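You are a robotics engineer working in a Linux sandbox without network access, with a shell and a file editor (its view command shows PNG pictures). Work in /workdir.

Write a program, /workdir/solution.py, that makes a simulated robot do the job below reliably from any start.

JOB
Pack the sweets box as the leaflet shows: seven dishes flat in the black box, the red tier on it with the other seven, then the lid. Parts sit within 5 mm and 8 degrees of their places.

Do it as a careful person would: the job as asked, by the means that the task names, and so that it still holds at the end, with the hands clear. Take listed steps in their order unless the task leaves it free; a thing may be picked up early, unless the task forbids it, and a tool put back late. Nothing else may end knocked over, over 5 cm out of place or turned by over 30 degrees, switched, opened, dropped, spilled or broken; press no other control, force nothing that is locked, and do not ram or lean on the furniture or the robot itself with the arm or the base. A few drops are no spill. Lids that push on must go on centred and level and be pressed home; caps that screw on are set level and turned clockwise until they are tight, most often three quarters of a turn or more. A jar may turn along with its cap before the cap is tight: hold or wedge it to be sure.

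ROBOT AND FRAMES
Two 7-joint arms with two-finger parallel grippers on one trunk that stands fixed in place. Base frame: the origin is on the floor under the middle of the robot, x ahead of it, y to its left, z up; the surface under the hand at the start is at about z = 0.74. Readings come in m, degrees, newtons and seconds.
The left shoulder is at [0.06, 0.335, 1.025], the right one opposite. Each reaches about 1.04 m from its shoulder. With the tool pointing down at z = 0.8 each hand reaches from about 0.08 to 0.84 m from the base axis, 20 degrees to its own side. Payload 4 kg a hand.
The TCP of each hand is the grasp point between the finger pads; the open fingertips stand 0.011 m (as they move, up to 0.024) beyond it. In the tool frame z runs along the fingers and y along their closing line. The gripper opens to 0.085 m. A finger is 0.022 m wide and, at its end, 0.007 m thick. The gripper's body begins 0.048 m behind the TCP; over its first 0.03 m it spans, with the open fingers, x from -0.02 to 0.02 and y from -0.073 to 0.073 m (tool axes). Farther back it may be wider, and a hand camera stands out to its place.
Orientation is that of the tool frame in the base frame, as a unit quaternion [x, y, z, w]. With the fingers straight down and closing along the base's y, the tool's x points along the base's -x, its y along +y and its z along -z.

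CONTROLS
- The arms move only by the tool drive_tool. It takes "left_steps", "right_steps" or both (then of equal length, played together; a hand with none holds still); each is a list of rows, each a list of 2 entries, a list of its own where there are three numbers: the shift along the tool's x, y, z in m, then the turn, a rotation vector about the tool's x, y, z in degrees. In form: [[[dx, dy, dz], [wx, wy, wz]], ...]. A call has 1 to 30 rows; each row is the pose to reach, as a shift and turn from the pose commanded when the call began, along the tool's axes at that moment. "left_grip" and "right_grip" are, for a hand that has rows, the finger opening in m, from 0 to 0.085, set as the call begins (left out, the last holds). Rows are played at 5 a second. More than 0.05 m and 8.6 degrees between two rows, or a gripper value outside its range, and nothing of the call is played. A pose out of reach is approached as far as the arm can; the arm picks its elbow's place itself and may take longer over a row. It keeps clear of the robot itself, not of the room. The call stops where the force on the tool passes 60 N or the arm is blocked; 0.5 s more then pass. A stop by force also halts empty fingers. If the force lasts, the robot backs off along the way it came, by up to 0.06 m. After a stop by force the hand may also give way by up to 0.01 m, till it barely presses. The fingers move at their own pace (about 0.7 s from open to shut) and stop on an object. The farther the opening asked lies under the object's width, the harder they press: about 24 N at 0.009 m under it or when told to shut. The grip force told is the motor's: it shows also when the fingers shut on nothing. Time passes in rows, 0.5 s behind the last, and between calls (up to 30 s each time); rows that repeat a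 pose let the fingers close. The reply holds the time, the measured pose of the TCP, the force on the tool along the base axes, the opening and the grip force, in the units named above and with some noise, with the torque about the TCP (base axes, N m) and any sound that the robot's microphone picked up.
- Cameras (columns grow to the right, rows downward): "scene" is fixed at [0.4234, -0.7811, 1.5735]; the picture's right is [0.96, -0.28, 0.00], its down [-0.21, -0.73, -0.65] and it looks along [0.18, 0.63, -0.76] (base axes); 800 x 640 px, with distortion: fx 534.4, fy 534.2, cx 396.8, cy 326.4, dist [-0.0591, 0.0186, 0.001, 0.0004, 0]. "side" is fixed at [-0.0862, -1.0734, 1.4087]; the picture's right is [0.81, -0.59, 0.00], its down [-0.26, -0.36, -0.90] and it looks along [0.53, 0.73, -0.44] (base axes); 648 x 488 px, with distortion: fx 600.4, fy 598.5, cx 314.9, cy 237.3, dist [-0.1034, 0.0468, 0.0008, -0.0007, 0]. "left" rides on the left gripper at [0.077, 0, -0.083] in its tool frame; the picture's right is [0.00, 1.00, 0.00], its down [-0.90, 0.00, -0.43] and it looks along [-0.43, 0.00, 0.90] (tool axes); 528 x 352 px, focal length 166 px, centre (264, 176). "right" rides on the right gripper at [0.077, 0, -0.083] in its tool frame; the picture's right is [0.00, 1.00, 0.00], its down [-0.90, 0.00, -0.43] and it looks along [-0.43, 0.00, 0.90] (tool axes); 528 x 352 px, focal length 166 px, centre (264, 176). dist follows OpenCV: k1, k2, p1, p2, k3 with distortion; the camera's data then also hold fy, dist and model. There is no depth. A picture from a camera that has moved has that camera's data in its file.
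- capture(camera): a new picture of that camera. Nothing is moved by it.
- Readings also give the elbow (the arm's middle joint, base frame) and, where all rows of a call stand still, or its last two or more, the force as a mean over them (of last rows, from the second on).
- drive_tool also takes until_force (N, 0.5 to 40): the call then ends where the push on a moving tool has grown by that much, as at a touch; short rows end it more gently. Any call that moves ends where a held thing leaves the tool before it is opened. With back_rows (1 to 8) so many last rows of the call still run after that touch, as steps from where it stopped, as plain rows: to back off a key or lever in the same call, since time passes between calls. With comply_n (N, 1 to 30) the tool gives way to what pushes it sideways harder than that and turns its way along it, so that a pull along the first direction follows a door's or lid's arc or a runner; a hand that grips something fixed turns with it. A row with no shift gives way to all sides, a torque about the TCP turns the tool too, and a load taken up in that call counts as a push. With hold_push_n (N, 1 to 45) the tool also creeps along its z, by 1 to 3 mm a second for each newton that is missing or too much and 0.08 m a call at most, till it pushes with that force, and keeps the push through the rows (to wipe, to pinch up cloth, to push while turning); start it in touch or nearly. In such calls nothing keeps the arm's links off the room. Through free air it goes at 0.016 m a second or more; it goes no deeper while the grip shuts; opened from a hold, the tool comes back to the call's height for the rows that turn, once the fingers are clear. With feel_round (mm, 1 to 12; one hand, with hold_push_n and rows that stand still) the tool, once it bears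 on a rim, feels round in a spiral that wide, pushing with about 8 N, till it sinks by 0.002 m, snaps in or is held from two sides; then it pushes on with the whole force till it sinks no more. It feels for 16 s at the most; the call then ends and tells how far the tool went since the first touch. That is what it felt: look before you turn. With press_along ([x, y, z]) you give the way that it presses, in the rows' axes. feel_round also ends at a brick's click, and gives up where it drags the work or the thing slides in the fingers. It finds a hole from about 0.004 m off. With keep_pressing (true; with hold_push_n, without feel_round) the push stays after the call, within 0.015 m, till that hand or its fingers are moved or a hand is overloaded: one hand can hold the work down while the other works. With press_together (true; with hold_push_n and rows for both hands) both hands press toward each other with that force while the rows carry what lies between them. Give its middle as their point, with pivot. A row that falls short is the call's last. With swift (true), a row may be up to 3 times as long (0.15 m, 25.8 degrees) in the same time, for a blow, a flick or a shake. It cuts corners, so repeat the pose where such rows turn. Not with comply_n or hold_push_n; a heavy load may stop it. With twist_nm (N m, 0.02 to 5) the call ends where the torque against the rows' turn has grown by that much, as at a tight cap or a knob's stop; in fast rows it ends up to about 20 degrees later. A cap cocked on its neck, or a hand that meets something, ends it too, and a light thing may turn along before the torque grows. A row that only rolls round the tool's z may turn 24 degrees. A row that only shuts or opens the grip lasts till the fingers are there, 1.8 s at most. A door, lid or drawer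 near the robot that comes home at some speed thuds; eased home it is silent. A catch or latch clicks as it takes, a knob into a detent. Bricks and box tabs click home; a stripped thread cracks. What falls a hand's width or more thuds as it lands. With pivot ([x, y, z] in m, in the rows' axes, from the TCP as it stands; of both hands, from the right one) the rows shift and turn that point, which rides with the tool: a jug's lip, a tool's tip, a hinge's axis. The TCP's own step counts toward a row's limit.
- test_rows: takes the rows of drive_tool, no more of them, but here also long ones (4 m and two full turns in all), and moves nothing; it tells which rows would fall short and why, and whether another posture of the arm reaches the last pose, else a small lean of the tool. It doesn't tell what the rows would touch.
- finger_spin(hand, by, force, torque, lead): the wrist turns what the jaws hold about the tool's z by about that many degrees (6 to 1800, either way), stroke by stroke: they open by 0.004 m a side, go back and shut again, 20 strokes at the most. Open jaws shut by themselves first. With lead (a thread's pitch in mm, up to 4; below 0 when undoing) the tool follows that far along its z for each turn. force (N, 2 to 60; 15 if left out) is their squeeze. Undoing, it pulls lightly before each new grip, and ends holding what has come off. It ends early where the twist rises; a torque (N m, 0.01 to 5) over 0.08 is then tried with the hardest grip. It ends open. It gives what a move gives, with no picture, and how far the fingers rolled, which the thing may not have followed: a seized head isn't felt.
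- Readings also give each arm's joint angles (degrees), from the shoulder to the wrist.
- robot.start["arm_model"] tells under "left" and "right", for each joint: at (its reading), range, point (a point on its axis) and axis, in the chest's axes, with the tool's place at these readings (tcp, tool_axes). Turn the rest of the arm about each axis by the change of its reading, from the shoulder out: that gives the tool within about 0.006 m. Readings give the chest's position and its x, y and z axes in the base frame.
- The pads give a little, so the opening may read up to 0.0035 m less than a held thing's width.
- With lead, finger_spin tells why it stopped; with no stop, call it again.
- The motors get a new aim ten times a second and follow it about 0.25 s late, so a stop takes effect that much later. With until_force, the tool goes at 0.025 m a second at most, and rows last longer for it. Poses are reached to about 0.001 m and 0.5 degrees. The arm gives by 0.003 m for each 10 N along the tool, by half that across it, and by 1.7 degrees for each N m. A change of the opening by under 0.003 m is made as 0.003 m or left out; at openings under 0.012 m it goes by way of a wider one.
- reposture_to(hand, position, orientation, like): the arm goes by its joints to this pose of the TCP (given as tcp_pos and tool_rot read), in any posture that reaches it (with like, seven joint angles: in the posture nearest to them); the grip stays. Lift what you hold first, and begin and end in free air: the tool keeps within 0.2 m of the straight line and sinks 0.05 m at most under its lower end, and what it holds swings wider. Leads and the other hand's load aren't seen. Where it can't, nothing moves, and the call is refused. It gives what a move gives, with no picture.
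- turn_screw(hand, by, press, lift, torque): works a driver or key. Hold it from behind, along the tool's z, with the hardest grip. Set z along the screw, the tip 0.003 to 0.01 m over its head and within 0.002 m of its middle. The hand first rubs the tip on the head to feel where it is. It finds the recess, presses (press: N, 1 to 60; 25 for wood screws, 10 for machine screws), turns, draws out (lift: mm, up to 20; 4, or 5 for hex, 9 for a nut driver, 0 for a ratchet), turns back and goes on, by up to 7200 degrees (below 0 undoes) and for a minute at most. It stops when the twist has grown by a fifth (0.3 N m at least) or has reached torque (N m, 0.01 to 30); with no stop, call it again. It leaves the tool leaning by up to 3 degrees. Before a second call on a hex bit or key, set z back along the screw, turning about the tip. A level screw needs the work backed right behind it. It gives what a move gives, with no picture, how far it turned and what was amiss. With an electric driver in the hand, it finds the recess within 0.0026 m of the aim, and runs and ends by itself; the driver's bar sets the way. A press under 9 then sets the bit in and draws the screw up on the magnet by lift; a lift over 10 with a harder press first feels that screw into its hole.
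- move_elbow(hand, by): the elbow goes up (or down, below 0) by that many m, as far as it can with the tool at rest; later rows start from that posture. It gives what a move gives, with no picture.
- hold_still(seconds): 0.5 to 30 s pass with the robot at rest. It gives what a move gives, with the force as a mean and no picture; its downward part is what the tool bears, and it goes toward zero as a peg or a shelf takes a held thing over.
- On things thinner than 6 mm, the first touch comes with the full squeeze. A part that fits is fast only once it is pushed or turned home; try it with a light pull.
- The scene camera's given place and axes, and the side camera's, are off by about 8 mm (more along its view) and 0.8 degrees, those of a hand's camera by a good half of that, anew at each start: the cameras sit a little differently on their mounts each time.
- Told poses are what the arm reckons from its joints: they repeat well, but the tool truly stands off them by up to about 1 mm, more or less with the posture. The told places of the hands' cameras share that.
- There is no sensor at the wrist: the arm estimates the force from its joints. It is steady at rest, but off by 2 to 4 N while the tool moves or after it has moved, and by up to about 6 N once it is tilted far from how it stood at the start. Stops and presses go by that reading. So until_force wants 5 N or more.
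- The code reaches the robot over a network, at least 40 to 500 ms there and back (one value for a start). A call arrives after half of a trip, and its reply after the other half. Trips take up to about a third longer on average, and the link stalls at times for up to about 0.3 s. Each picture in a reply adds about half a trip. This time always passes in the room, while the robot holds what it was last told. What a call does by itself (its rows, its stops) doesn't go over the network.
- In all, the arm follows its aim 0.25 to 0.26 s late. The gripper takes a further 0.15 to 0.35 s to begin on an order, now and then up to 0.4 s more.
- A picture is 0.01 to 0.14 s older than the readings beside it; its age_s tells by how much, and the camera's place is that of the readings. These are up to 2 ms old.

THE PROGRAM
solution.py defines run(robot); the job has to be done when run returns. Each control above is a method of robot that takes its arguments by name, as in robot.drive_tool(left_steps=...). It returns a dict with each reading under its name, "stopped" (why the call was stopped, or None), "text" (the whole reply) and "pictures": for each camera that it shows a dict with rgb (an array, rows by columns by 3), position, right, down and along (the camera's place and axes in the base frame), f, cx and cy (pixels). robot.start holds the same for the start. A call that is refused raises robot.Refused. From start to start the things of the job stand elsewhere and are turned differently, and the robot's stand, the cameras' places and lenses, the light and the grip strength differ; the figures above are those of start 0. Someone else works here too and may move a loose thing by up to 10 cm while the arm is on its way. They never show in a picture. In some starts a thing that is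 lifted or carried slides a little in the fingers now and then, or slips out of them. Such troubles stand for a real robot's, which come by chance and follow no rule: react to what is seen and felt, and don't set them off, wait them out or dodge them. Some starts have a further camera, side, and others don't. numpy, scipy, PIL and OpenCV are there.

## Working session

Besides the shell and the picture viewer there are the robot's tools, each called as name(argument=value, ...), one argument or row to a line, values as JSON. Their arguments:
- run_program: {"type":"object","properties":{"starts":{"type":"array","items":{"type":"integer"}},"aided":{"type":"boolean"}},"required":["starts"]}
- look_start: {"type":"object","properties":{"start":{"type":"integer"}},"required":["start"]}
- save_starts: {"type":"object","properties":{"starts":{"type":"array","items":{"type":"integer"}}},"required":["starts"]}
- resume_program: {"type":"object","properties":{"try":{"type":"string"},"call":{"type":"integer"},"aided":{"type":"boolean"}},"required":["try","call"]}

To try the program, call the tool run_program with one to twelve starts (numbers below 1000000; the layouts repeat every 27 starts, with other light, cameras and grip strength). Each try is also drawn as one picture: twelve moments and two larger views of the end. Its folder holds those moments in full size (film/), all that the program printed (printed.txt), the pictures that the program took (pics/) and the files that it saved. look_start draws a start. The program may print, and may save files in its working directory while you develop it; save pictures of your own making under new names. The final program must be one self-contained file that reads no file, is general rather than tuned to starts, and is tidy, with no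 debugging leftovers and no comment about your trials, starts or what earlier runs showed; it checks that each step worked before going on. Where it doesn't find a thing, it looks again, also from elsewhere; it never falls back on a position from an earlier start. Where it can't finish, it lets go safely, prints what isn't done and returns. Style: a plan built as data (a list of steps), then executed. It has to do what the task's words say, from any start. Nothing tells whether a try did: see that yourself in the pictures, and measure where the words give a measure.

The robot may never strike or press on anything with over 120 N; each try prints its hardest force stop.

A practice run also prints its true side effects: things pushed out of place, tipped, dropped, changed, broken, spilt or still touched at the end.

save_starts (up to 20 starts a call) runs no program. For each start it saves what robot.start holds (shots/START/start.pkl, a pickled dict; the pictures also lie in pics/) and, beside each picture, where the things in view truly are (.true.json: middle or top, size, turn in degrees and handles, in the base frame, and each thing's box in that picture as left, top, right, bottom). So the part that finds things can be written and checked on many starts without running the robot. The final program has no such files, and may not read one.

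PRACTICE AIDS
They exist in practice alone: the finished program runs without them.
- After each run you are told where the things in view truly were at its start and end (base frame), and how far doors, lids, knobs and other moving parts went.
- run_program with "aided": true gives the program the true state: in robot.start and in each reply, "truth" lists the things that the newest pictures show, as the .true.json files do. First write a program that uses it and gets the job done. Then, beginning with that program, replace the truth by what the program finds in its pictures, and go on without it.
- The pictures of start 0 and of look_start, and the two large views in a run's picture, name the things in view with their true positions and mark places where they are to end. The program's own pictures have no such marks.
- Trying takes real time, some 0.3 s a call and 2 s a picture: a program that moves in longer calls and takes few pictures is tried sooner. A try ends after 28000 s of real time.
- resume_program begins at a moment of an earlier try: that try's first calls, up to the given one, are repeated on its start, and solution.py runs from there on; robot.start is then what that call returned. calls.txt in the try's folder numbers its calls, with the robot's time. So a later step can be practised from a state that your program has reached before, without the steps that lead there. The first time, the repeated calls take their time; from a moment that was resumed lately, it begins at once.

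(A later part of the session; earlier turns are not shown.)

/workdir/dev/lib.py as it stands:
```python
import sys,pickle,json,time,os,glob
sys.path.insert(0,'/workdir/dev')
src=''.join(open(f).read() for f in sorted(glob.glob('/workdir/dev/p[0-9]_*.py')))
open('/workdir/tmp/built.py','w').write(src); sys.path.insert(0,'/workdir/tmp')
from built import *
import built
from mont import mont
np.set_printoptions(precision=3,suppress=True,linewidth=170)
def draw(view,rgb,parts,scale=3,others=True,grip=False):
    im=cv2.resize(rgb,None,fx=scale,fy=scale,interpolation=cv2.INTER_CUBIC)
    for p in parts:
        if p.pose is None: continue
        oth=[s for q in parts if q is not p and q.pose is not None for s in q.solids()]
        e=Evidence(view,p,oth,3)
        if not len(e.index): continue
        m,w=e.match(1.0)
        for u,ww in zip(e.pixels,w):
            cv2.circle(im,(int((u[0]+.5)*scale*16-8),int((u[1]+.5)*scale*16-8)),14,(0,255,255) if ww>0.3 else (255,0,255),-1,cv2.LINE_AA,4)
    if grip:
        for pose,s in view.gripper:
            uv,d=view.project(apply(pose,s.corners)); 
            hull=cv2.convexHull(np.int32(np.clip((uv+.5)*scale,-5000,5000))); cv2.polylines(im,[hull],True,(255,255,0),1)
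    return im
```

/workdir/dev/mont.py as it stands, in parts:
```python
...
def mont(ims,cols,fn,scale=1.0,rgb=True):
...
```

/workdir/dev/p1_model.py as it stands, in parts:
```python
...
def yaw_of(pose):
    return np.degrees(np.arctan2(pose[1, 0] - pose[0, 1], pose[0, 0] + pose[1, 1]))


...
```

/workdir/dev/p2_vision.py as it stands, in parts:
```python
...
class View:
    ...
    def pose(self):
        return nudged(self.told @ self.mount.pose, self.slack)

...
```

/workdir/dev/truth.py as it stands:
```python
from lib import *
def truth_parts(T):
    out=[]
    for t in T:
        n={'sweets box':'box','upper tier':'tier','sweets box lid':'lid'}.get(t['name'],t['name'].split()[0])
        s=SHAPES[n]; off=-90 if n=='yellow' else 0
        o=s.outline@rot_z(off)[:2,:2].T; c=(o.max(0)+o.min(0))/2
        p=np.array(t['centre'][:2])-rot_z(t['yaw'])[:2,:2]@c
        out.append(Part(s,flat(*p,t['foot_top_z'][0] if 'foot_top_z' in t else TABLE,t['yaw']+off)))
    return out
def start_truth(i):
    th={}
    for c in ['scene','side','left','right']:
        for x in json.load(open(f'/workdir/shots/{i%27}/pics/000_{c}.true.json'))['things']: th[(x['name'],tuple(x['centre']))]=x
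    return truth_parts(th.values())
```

View /workdir/tmp/lay.png

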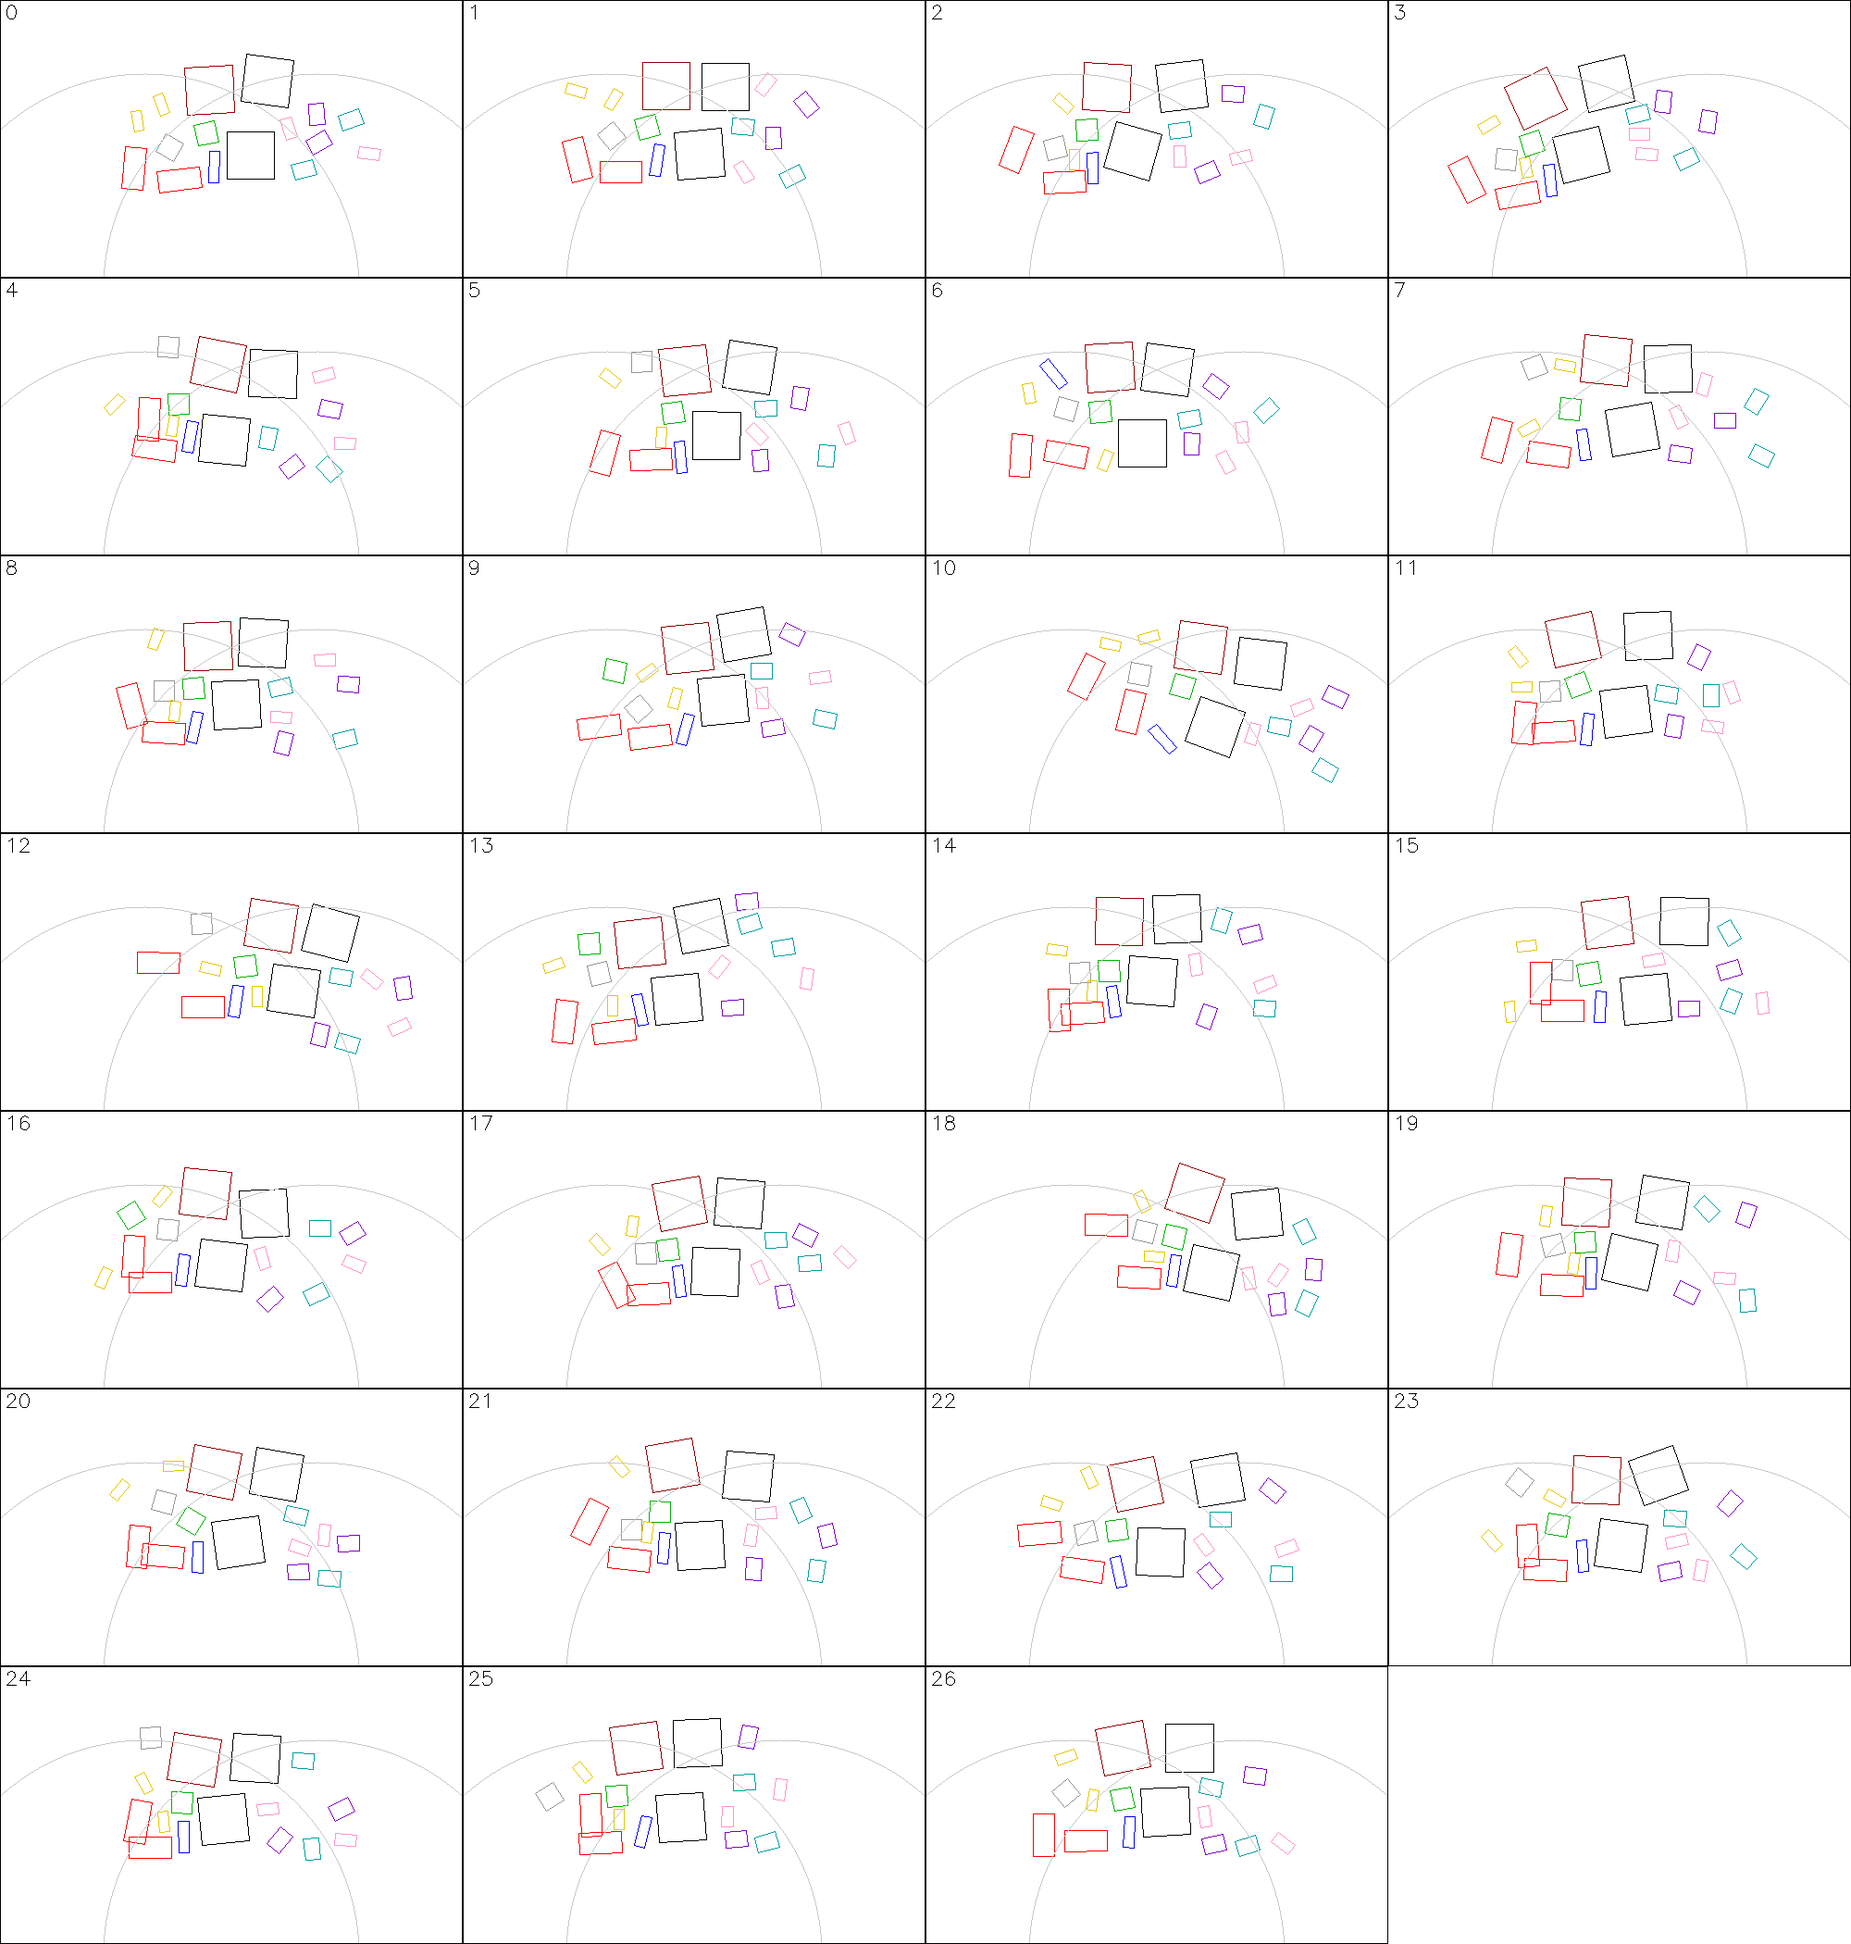

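```bash
cd /workdir; cat > tmp/leaf.py <<'E'
import sys; sys.path.insert(0,'dev')
from truth import *
ims=[]
for i in range(27):
    j=json.load(open(f'shots/{i}/pics/000_scene.true.json'))
    if i==0: print([t['name'] for t in j['things']], j.keys())
    s=pickle.load(open(f'shots/{i}/start.pkl','rb'))
    T=start_truth(i); tier=[p for p in T if p.name=='tier'][0]; lid=[p for p in T if p.name=='lid'][0]
    c=(tier.pose[:3,3]+lid.pose[:3,3])/2+[0.22,-0.03,0.1]
    P=s['pictures']['scene']; d=c-np.array(P['position']); u=P['f']*d@P['right']/(d@P['along'])+P['cx']; v=P['f']*d@P['down']/(d@P['along'])+P['cy']
    M=np.float32([[1.4,0,190-1.4*u],[0,1.4,190-1.4*v]])
    ims.append(cv2.warpAffine(P['rgb'],M,(380,380),flags=cv2.INTER_CUBIC))
mont(ims[:15],5,'tmp/m1.png'); mont(ims[15:],4,'tmp/m2.png')
R=pickle.load(open('tmp/det0.pkl','rb'))+pickle.load(open('tmp/det1.pkl','rb'))
for r in R:
    if r[3]=='F' and r[4]>0.55 and r[2]!='orange':
        T=start_truth(r[0]); q=min(T,key=lambda q:np.linalg.norm(q.pose[:2,3]-r[6][:2,3]))
        print(r[0],r[1],r[2],round(r[4],2),r[5],r[6][:3,3],round(yaw_of(r[6])),'nearest',q.name,q.pose[:3,3],round(yaw_of(q.pose)))
E
python3 tmp/leaf.py
```

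```text
['sweets box', 'upper tier', 'sweets box lid', 'red red date dish', 'red red date dish', 'green pumpkin seed dish', 'blue dried plum dish', 'white lotus seed dish', 'yellow candied ginger dish', 'yellow candied ginger dish', 'teal melon seed dish', 'teal melon seed dish', 'purple longan dish', 'purple longan dish', 'pink peanut dish', 'pink peanut dish'] dict_keys(['time_s', 'things'])
2 left red 0.61 298 [0.467 0.348 0.732] -133 nearest red [0.454 0.354 0.74 ] 93
2 right box 0.56 201 [0.62  0.094 0.734] 75 nearest box [0.588 0.093 0.74 ] 164
4 left tier 0.64 83 [0.792 0.064 0.745] 80 nearest tier [0.837 0.051 0.74 ] -102
4 left tier 0.59 84 [0.798 0.063 0.741] 83 nearest tier [0.837 0.051 0.74 ] -102
4 left red 0.57 212 [0.513 0.314 0.726] -53 nearest red [0.498 0.298 0.74 ] 82
4 left yellow 0.91 68 [0.684 0.463 0.74 ] -179 nearest yellow [0.688 0.456 0.74 ] 45
4 right lid 0.63 153 [ 0.765 -0.159  0.734] 88 nearest lid [ 0.8   -0.162  0.74 ] 178
6 right pink 0.74 91 [ 0.594 -0.331  0.741] 6 nearest pink [ 0.575 -0.331  0.74 ] -174
8 right lid 0.82 72 [ 0.874 -0.122  0.742] 87 nearest lid [ 0.833 -0.122  0.74 ] -93
10 left red 0.6 268 [0.572 0.102 0.744] -149 nearest red [0.571 0.113 0.74 ] -14
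10 left red 0.61 236 [0.565 0.108 0.729] 121 nearest red [0.571 0.113 0.74 ] -14
10 left green 0.64 76 [ 0.7   -0.127  0.738] -16 nearest green [ 0.675 -0.117  0.74 ] -17
10 left green 0.66 65 [ 0.704 -0.137  0.739] 120 nearest green [ 0.675 -0.117  0.74 ] -17
12 left red 0.58 255 [0.504 0.109 0.742] -45 nearest red [0.487 0.108 0.74 ] 90
12 left yellow 0.57 114 [ 0.538 -0.097  0.735] -134 nearest yellow [ 0.542 -0.093  0.74 ] 90
14 left tier 0.55 199 [0.79  0.146 0.732] -1 nearest tier [0.83  0.145 0.74 ] -91
14 left red 0.57 193 [0.493 0.379 0.733] -134 nearest red [0.488 0.39  0.74 ] 2
14 left red 0.55 255 [0.476 0.284 0.729] -132 nearest red [0.462 0.286 0.74 ] 93
14 right pink 0.58 146 [ 0.682 -0.152  0.729] -172 nearest pink [ 0.664 -0.149  0.74 ] 8
16 left tier 0.67 80 [0.894 0.099 0.7  ] 84 nearest tier [0.853 0.1   0.74 ] -96
16 left green 0.63 41 [0.732 0.403 0.74 ] 74 nearest green [0.75 0.39 0.74] -148
16 right lid 0.83 142 [ 0.811 -0.119  0.711] 2 nearest lid [ 0.775 -0.127  0.74 ] 3
16 right teal 0.57 101 [ 0.694 -0.333  0.744] -60 nearest teal [ 0.714 -0.343  0.74 ] -180
18 left red 0.68 204 [0.757 0.205 0.714] 136 nearest red [0.745 0.195 0.74 ] -91
18 left green 0.89 49 [ 0.71  -0.091  0.74 ] -147 nearest green [ 0.694 -0.085  0.74 ] -13
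18 left blue 0.64 102 [ 0.582 -0.068  0.75 ] 173 nearest blue [ 0.555 -0.066  0.74 ] -8
20 left yellow 0.79 110 [0.89  0.216 0.719] -177 nearest yellow [0.865 0.224 0.74 ] -178
20 right lid 0.69 47 [ 0.784 -0.179  0.758] 80 nearest lid [ 0.84  -0.174  0.74 ] -100
20 right lid 0.68 52 [ 0.787 -0.178  0.755] 79 nearest lid [ 0.84  -0.174  0.74 ] -100
20 right pink 0.61 102 [ 0.613 -0.357  0.74 ] -5 nearest pink [ 0.605 -0.361  0.74 ] 174
22 left tier 0.65 89 [0.761 0.069 0.74 ] 12 nearest tier [0.802 0.083 0.74 ] -78
22 left green 0.84 116 [0.655 0.138 0.737] -127 nearest green [0.64  0.142 0.74 ] 8
22 left green 0.7 81 [0.639 0.114 0.734] -127 nearest green [0.64  0.142 0.74 ] 8
22 left yellow 0.7 79 [0.706 0.391 0.75 ] -64 nearest yellow [0.721 0.409 0.74 ] 163
22 right lid 0.85 25 [ 0.846 -0.222  0.74 ] 11 nearest lid [ 0.817 -0.236  0.74 ] 10
24 left green 0.61 33 [0.653 0.124 0.74 ] 87 nearest green [0.658 0.176 0.74 ] -2
24 right lid 0.7 153 [ 0.79  -0.086  0.739] 86 nearest lid [ 0.816 -0.094  0.74 ] -94
24 right lid 0.7 153 [ 0.786 -0.086  0.739] 87 nearest lid [ 0.816 -0.094  0.74 ] -94
24 right lid 0.64 153 [ 0.777 -0.085  0.74 ] 87 nearest lid [ 0.816 -0.094  0.74 ] -94
26 left green 0.7 126 [0.695 0.115 0.737] -124 nearest green [0.675 0.122 0.74 ] 12
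26 left white 0.57 54 [0.695 0.404 0.741] 40 nearest white [0.682 0.35  0.74 ] 40
26 right lid 0.58 71 [ 0.685 -0.115  0.74 ] 90 nearest teal [ 0.708 -0.21   0.74 ] -12
1 left red 0.55 219 [0.57  0.471 0.693] 61 nearest red [0.559 0.436 0.74 ] -165
1 left yellow 0.6 141 [0.763 0.306 0.739] 102 nearest yellow [0.783 0.306 0.74 ] -122
1 right lid 0.85 94 [ 0.869 -0.115  0.715] 0 nearest lid [ 0.837 -0.121  0.74 ] -90
1 right pink 0.6 123 [ 0.847 -0.275  0.733] 143 nearest pink [ 0.846 -0.275  0.74 ] -38
1 right pink 0.7 117 [ 0.827 -0.277  0.749] 80 nearest pink [ 0.846 -0.275  0.74 ] -38
3 right teal 0.64 50 [ 0.541 -0.22   0.742] -156 nearest teal [ 0.554 -0.261  0.74 ] -156
3 right pink 0.56 146 [ 0.636 -0.056  0.748] -21 nearest pink [ 0.651 -0.077  0.74 ] 90
5 right lid 0.57 153 [ 0.774 -0.206  0.735] 82 nearest lid [ 0.824 -0.214  0.74 ] -9
7 left tier 0.57 49 [0.787 0.053 0.742] 70 nearest tier [0.851 0.051 0.74 ] -96
7 left red 0.59 319 [0.554 0.476 0.73 ] 30 nearest red [0.541 0.459 0.74 ] 165
9 left yellow 0.59 141 [0.696 0.187 0.752] 87 nearest yellow [0.712 0.177 0.74 ] -144
11 left tier 0.56 175 [0.808 0.175 0.74 ] 13 nearest tier [0.846 0.179 0.74 ] -77
11 left tier 0.61 182 [0.817 0.176 0.739] 14 nearest tier [0.846 0.179 0.74 ] -77
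13 left tier 0.84 70 [0.79  0.216 0.74 ] 5 nearest tier [0.747 0.209 0.74 ] -174
13 left red 0.64 236 [0.432 0.507 0.72 ] 128 nearest red [0.445 0.513 0.74 ] -7
13 right pink 0.56 146 [ 0.638 -0.075  0.735] -36 nearest pink [ 0.657 -0.097  0.74 ] -39
15 left tier 0.82 50 [0.795 0.039 0.742] 7 nearest tier [0.824 0.047 0.74 ] -83
15 left green 0.86 45 [0.654 0.102 0.74 ] -124 nearest green [0.645 0.107 0.74 ] 10
15 right lid 0.71 108 [ 0.787 -0.247  0.742] -1 nearest lid [ 0.831 -0.25   0.74 ] -91
17 left yellow 0.55 141 [0.692 0.244 0.742] 85 nearest yellow [0.727 0.245 0.74 ] 81
19 left red 0.68 188 [0.607 0.426 0.739] 37 nearest red [0.613 0.411 0.74 ] 172
19 left green 0.87 84 [0.682 0.117 0.742] -132 nearest green [0.678 0.119 0.74 ] 3
21 left green 0.75 117 [0.714 0.116 0.739] -137 nearest green [0.708 0.117 0.74 ] -1
21 right lid 0.87 151 [ 0.87  -0.198  0.705] 85 nearest lid [ 0.833 -0.209  0.74 ] -95
21 right lid 0.89 153 [ 0.869 -0.209  0.705] 85 nearest lid [ 0.833 -0.209  0.74 ] -95
23 left tier 0.55 237 [0.766 0.088 0.742] -2 nearest tier [0.818 0.089 0.74 ] -92
23 right lid 0.8 108 [ 0.871 -0.151  0.712] 19 nearest lid [ 0.836 -0.15   0.74 ] -161
```

View /workdir/tmp/m1.png

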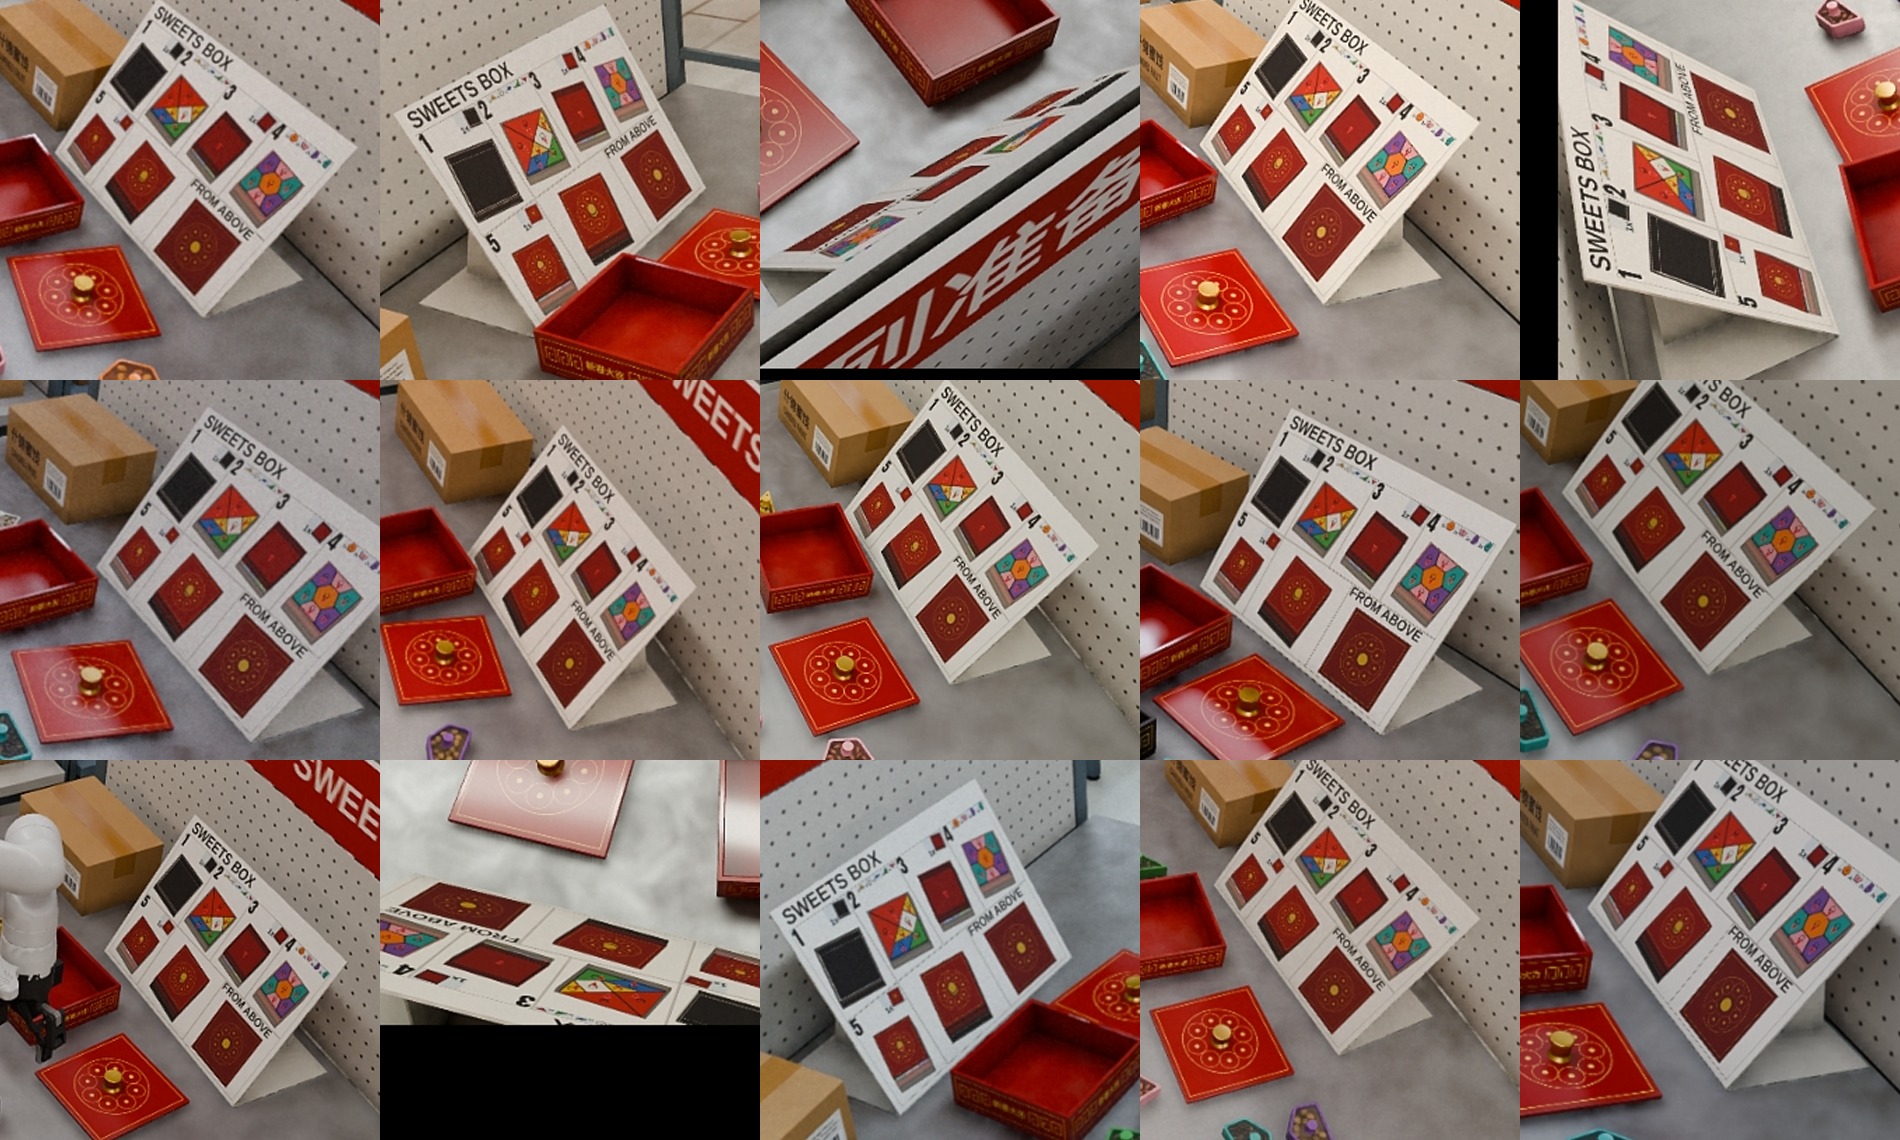

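View /workdir/tmp/m2.png

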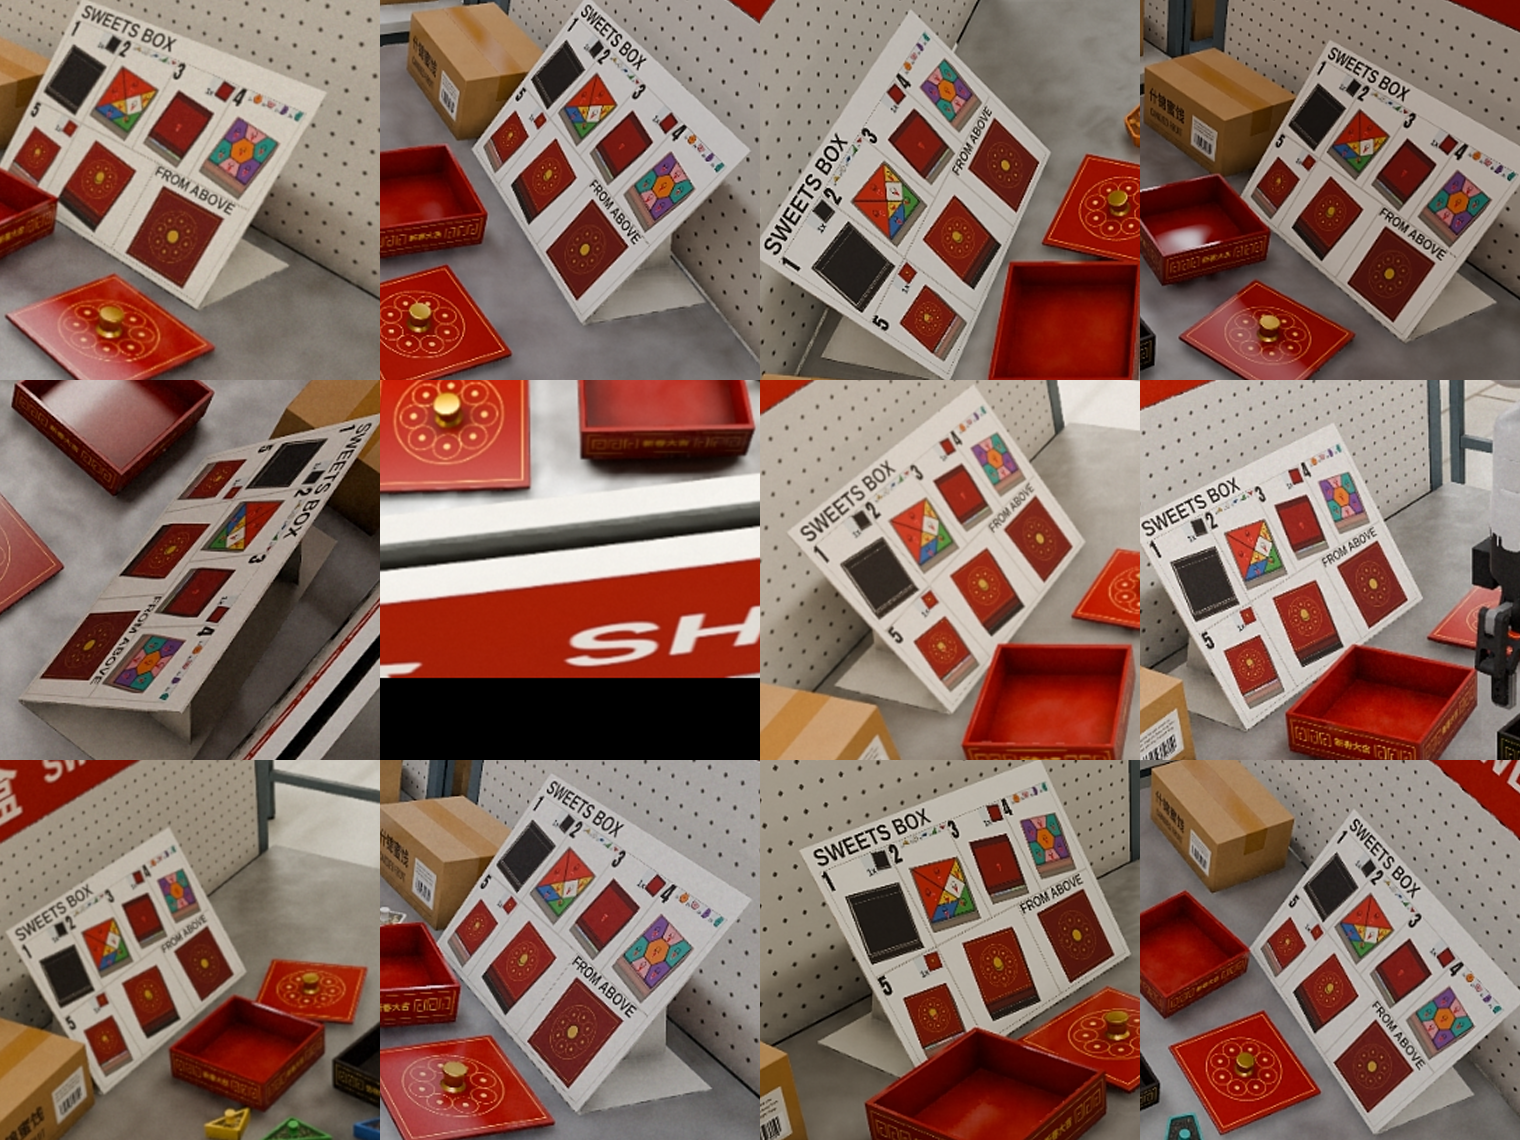

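```bash
cd /workdir; cat > tmp/q.py <<'E'
import sys; sys.path.insert(0,'dev')
from truth import *
for i in range(27):
    s=pickle.load(open(f'shots/{i}/start.pkl','rb')); T=start_truth(i)
    print(i,[ (p.name,round(yaw_of(p.pose))) for p in T if p.name in('box','tier','lid')],len(T),s['left_tcp_pos'],s['left_joint angles'][6],s['right_tcp_pos'],s['right_joint angles'][6],s['chest position'],s['chest axes'][0])
print(json.load(open('shots/2/pics/000_scene.true.json'))['things'][:4])
E
python3 tmp/q.py; ls pics pics/*|head -20
```

```text
0 [('box', -90), ('tier', -87), ('lid', -97)] 16 [0.4322, 0.1572, 1.09] 146.6 [0.429, -0.1669, 1.0979] 145.8 [0.0002, -0.0, 1.0248] [1.0, 0.0004, 0.0]
1 [('box', -85), ('tier', -90), ('lid', -90)] 16 [0.4226, 0.1806, 1.0852] 153.5 [0.5238, -0.1453, 1.0008] 142.3 [-0.0, -0.0, 1.0247] [1.0, -0.0001, 0.0]
2 [('box', 164), ('tier', -93), ('lid', -173)] 16 [0.5405, 0.3168, 0.9902] 157.7 [0.5215, -0.1535, 0.9921] 142.2 [0.0002, 0.0001, 1.0248] [1.0, 0.0, 0.0]
3 [('box', -76), ('tier', -65), ('lid', -77)] 16 [0.4148, 0.3525, 1.0754] 143.2 [0.3762, -0.0087, 1.0184] 134.3 [-0.0001, 0.0001, 1.0247] [1.0, 0.0, 0.0]
4 [('box', -96), ('tier', -102), ('lid', 178)] 16 [0.5039, 0.2031, 1.0044] 145.6 [0.4432, -0.1212, 1.0493] 137.2 [-0.0, -0.0001, 1.0248] [1.0, 0.0002, 0.0]
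5 [('box', -91), ('tier', -84), ('lid', -9)] 16 [0.4388, 0.1362, 1.0889] 143.2 [0.4289, -0.1649, 1.0936] 143.2 [-0.0002, 0.0, 1.0247] [1.0, 0.0002, 0.0]
6 [('box', -90), ('tier', -86), ('lid', -98)] 16 [0.4337, 0.3273, 1.097] 132.9 [0.4439, -0.121, 1.077] 141.1 [-0.0001, 0.0, 1.0249] [1.0, 0.0, 0.0]
7 [('box', -80), ('tier', -96), ('lid', -89)] 16 [0.4646, 0.2818, 1.0393] 167.4 [0.4366, -0.1436, 1.0896] 143.8 [-0.0, -0.0001, 1.0249] [1.0, 0.0003, 0.0]
8 [('box', -177), ('tier', -88), ('lid', -93)] 16 [0.492, 0.2316, 1.0625] 141.3 [0.5215, -0.153, 1.0188] 143.4 [0.0002, -0.0001, 1.025] [1.0, 0.0003, 0.0]
9 [('box', -84), ('tier', -84), ('lid', 10)] 16 [0.4419, 0.1292, 1.0776] 143.8 [0.4117, -0.2049, 1.0846] 151.9 [0.0001, -0.0003, 1.0247] [1.0, 0.0, 0.0]
10 [('box', -20), ('tier', -98), ('lid', 173)] 16 [0.5357, 0.0919, 0.9923] 140.7 [0.5424, -0.403, 1.0026] -142.9 [0.0001, -0.0, 1.0248] [1.0, -0.0004, 0.0]
11 [('box', -83), ('tier', -77), ('lid', -88)] 16 [0.4959, 0.2229, 1.0323] 149.1 [0.4893, -0.2367, 1.0457] 142.7 [0.0001, -0.0, 1.0248] [1.0, -0.0002, 0.0]
12 [('box', -98), ('tier', -99), ('lid', 75)] 16 [0.5435, -0.0021, 1.0753] 145.4 [0.4116, -0.355, 1.0816] 146.5 [0.0002, 0.0001, 1.0248] [1.0, 0.0, 0.0]
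13 [('box', -84), ('tier', -174), ('lid', -79)] 16 [0.4719, 0.4274, 1.0265] -153.9 [0.3755, -0.0216, 1.0455] 134.3 [0.0001, 0.0, 1.0248] [1.0, 0.0, 0.0]
14 [('box', -94), ('tier', -91), ('lid', 2)] 16 [0.498, 0.2182, 1.0527] 140.6 [0.4437, -0.1208, 1.0425] 138.5 [0.0001, 0.0, 1.0248] [1.0, 0.0002, 0.0]
15 [('box', -175), ('tier', -83), ('lid', -91)] 16 [0.4796, 0.2559, 1.0166] 150.8 [0.4999, -0.2143, 1.0064] 136.7 [0.0001, -0.0001, 1.0249] [1.0, 0.0002, 0.0]
16 [('box', -97), ('tier', -96), ('lid', 3)] 16 [0.4854, 0.2456, 0.9967] 153.7 [0.4194, -0.1896, 1.0769] 141.3 [0.0001, 0.0, 1.0248] [1.0, 0.0, 0.0]
17 [('box', -92), ('tier', -79), ('lid', -94)] 16 [0.4114, 0.2058, 1.0934] 136.3 [0.4926, -0.2299, 1.0429] 142.4 [0.0001, 0.0001, 1.0249] [1.0, -0.0002, 0.0]
18 [('box', -103), ('tier', 71), ('lid', -84)] 16 [0.4543, 0.0714, 1.028] 139.9 [0.4361, -0.3235, 1.0919] 150.0 [0.0, -0.0001, 1.0247] [1.0, -0.0003, 0.0]
19 [('box', -103), ('tier', -93), ('lid', -99)] 16 [0.48, 0.255, 1.0256] 150.7 [0.4847, -0.246, 1.0065] 136.8 [-0.0001, -0.0001, 1.0247] [1.0, 0.0003, 0.0]
20 [('box', -82), ('tier', -101), ('lid', -100)] 16 [0.5121, 0.1818, 1.0154] 141.7 [0.4976, -0.2178, 1.0174] 145.1 [-0.0001, 0.0, 1.0247] [1.0, -0.0003, 0.0]
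21 [('box', -87), ('tier', 10), ('lid', -95)] 16 [0.4895, 0.2378, 0.9885] 148.0 [0.4863, -0.2426, 1.0548] 143.3 [0.0001, 0.0001, 1.0248] [1.0, -0.0004, 0.0]
22 [('box', -92), ('tier', -78), ('lid', 10)] 16 [0.4728, 0.268, 1.0373] 161.6 [0.5059, -0.1961, 1.0012] 141.7 [-0.0001, -0.0001, 1.0248] [1.0, 0.0001, 0.0]
23 [('box', -98), ('tier', -92), ('lid', -161)] 16 [0.4335, 0.1519, 1.0908] 143.8 [0.4998, -0.2144, 1.0298] 139.7 [0.0001, -0.0001, 1.0248] [1.0, 0.0, 0.0]
24 [('box', -84), ('tier', -99), ('lid', -94)] 16 [0.4674, 0.2787, 1.0614] 127.0 [0.447, -0.107, 1.0941] 143.7 [0.0, 0.0002, 1.0249] [1.0, 0.0005, 0.0]
25 [('box', 4), ('tier', -82), ('lid', -88)] 16 [0.4821, 0.2502, 1.0389] 138.1 [0.5301, -0.1207, 0.9908] 142.9 [0.0001, 0.0001, 1.025] [1.0, -0.0001, 0.0]
26 [('box', -87), ('tier', 101), ('lid', -90)] 16 [0.4801, 0.2534, 1.0686] 145.7 [0.4215, -0.1842, 1.0759] 148.0 [0.0001, -0.0001, 1.0247] [1.0, -0.0002, 0.0]
[{'name': 'sweets box', 'centre': [0.588, 0.093, 0.769], 'size': [0.183, 0.183, 0.058], 'yaw': 164.0, 'tilt': 0, 'foot_top_z': [0.74, 0.798], 'box': [351, 264, 477, 376]}, {'name': 'upper tier', 'centre': [0.834, 0.193, 0.772], 'size': [0.183, 0.183, 0.064], 'yaw': -93.0, 'tilt': 0, 'foot_top_z': [0.74, 0.804], 'box': [464, 318, 618, 454]}, {'name': 'sweets box lid', 'centre': [0.839, -0.097, 0.759], 'size': [0.183, 0.183, 0.038], 'yaw': -173.0, 'tilt': 0, 'foot_top_z': [0.74, 0.778], 'box': [315, 405, 475, 544]}, {'name': 'red red date dish', 'centre': [0.594, 0.542, 0.762], 'size': [0.163, 0.081, 0.044], 'yaw': 159.0, 'tilt': 0, 'foot_top_z': [0.74, 0.784], 'box': [568, 212, 621, 273]}]
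pics:ls: cannot access 'pics/*': No such file or directory
```

look_start(
  start=2,
)

```text
clock: 0.0
left_tcp_pos: [0.5405, 0.3168, 0.9902]
left_tool_rot: [-0.001, 1.0, -0.001, -0.001]
left_contact_force: [0.0, 0.0, 0.0]
left_wrist_torque: [0.0, 0.0, 0.0]
left_width: 0.0852
left_grip_force: 0.0
left_joint angles: [-26.4, 33.5, -47.0, 82.1, 24.6, 75.1, 157.7]
left_elbow: [0.262, 0.4379, 1.3782]
right_tcp_pos: [0.5215, -0.1535, 0.9921]
right_tool_rot: [0.0, 1.0, 0.0, 0.0]
right_contact_force: [0.0, 0.0, 0.0]
right_wrist_torque: [0.0, 0.0, 0.0]
right_width: 0.0852
right_grip_force: 0.0
right_joint angles: [-2.0, 32.9, -39.0, 79.3, 20.7, 75.0, 142.2]
right_elbow: [0.2852, -0.3452, 1.38]
chest position: [0.0002, 0.0001, 1.0248]
chest axes: [[1.0, 0.0, 0.0], [0.0, 1.0, 0.0], [0.0, 0.0, 1.0]]
pictures: runs/008_start2/pics/000_scene.png, runs/008_start2/pics/000_right.png, runs/008_start2/pics/000_left.png, runs/008_start2/pics/000_side.png
```

View /workdir/runs/008_start2/pics/000_side.png

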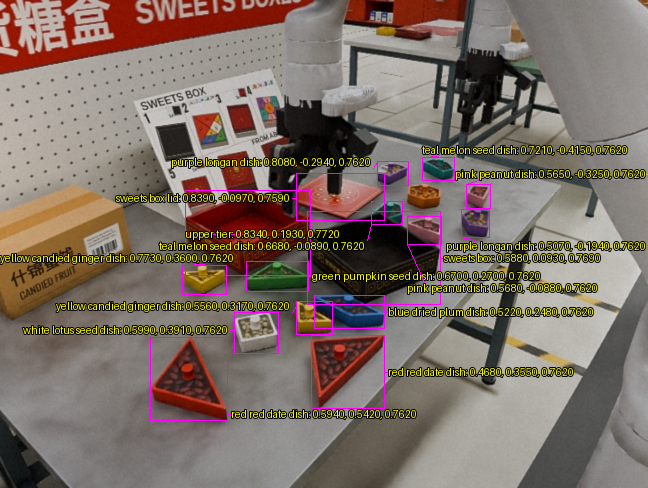

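```bash
cd /workdir; cat > tmp/q.py <<'E'
import sys; sys.path.insert(0,'dev')
from truth import *
L=pickle.load(open('runs/007_start2/log.pkl','rb'))
print([(r['tag'],r['hand'],list(r['pictures'])) for r in L])
ims=[r['pictures'][r['hand']]['rgb'] for r in L]
mont(ims[:12],3,'tmp/m1.png',1.2)
E
python3 tmp/q.py
```

```text
[('w0.085', 'left', ['left']), ('w0.06', 'left', ['left']), ('w0.045', 'left', ['left']), ('w0.035', 'left', ['left']), ('w0.025', 'left', ['left']), ('w0.015', 'left', ['left']), ('w0', 'left', ['left']), ('above', 'left', ['left']), ('at', 'left', ['left']), ('grip', 'left', ['left']), ('lift', 'left', ['left']), ('turn', 'left', ['left']), ('down', 'left', ['left']), ('open', 'left', ['left']), ('tier above', 'left', ['left']), ('tier at', 'left', ['left']), ('tier grip', 'left', ['left']), ('tier lift', 'left', ['left']), ('tier side', 'right', ['right']), ('tier side', 'right', ['right']), ('lid above', 'right', ['right']), ('lid at', 'right', ['right']), ('lid grip', 'right', ['right']), ('lid lift', 'right', ['right']), ('lid side', 'left', ['left']), ('lid side', 'left', ['left'])]
```

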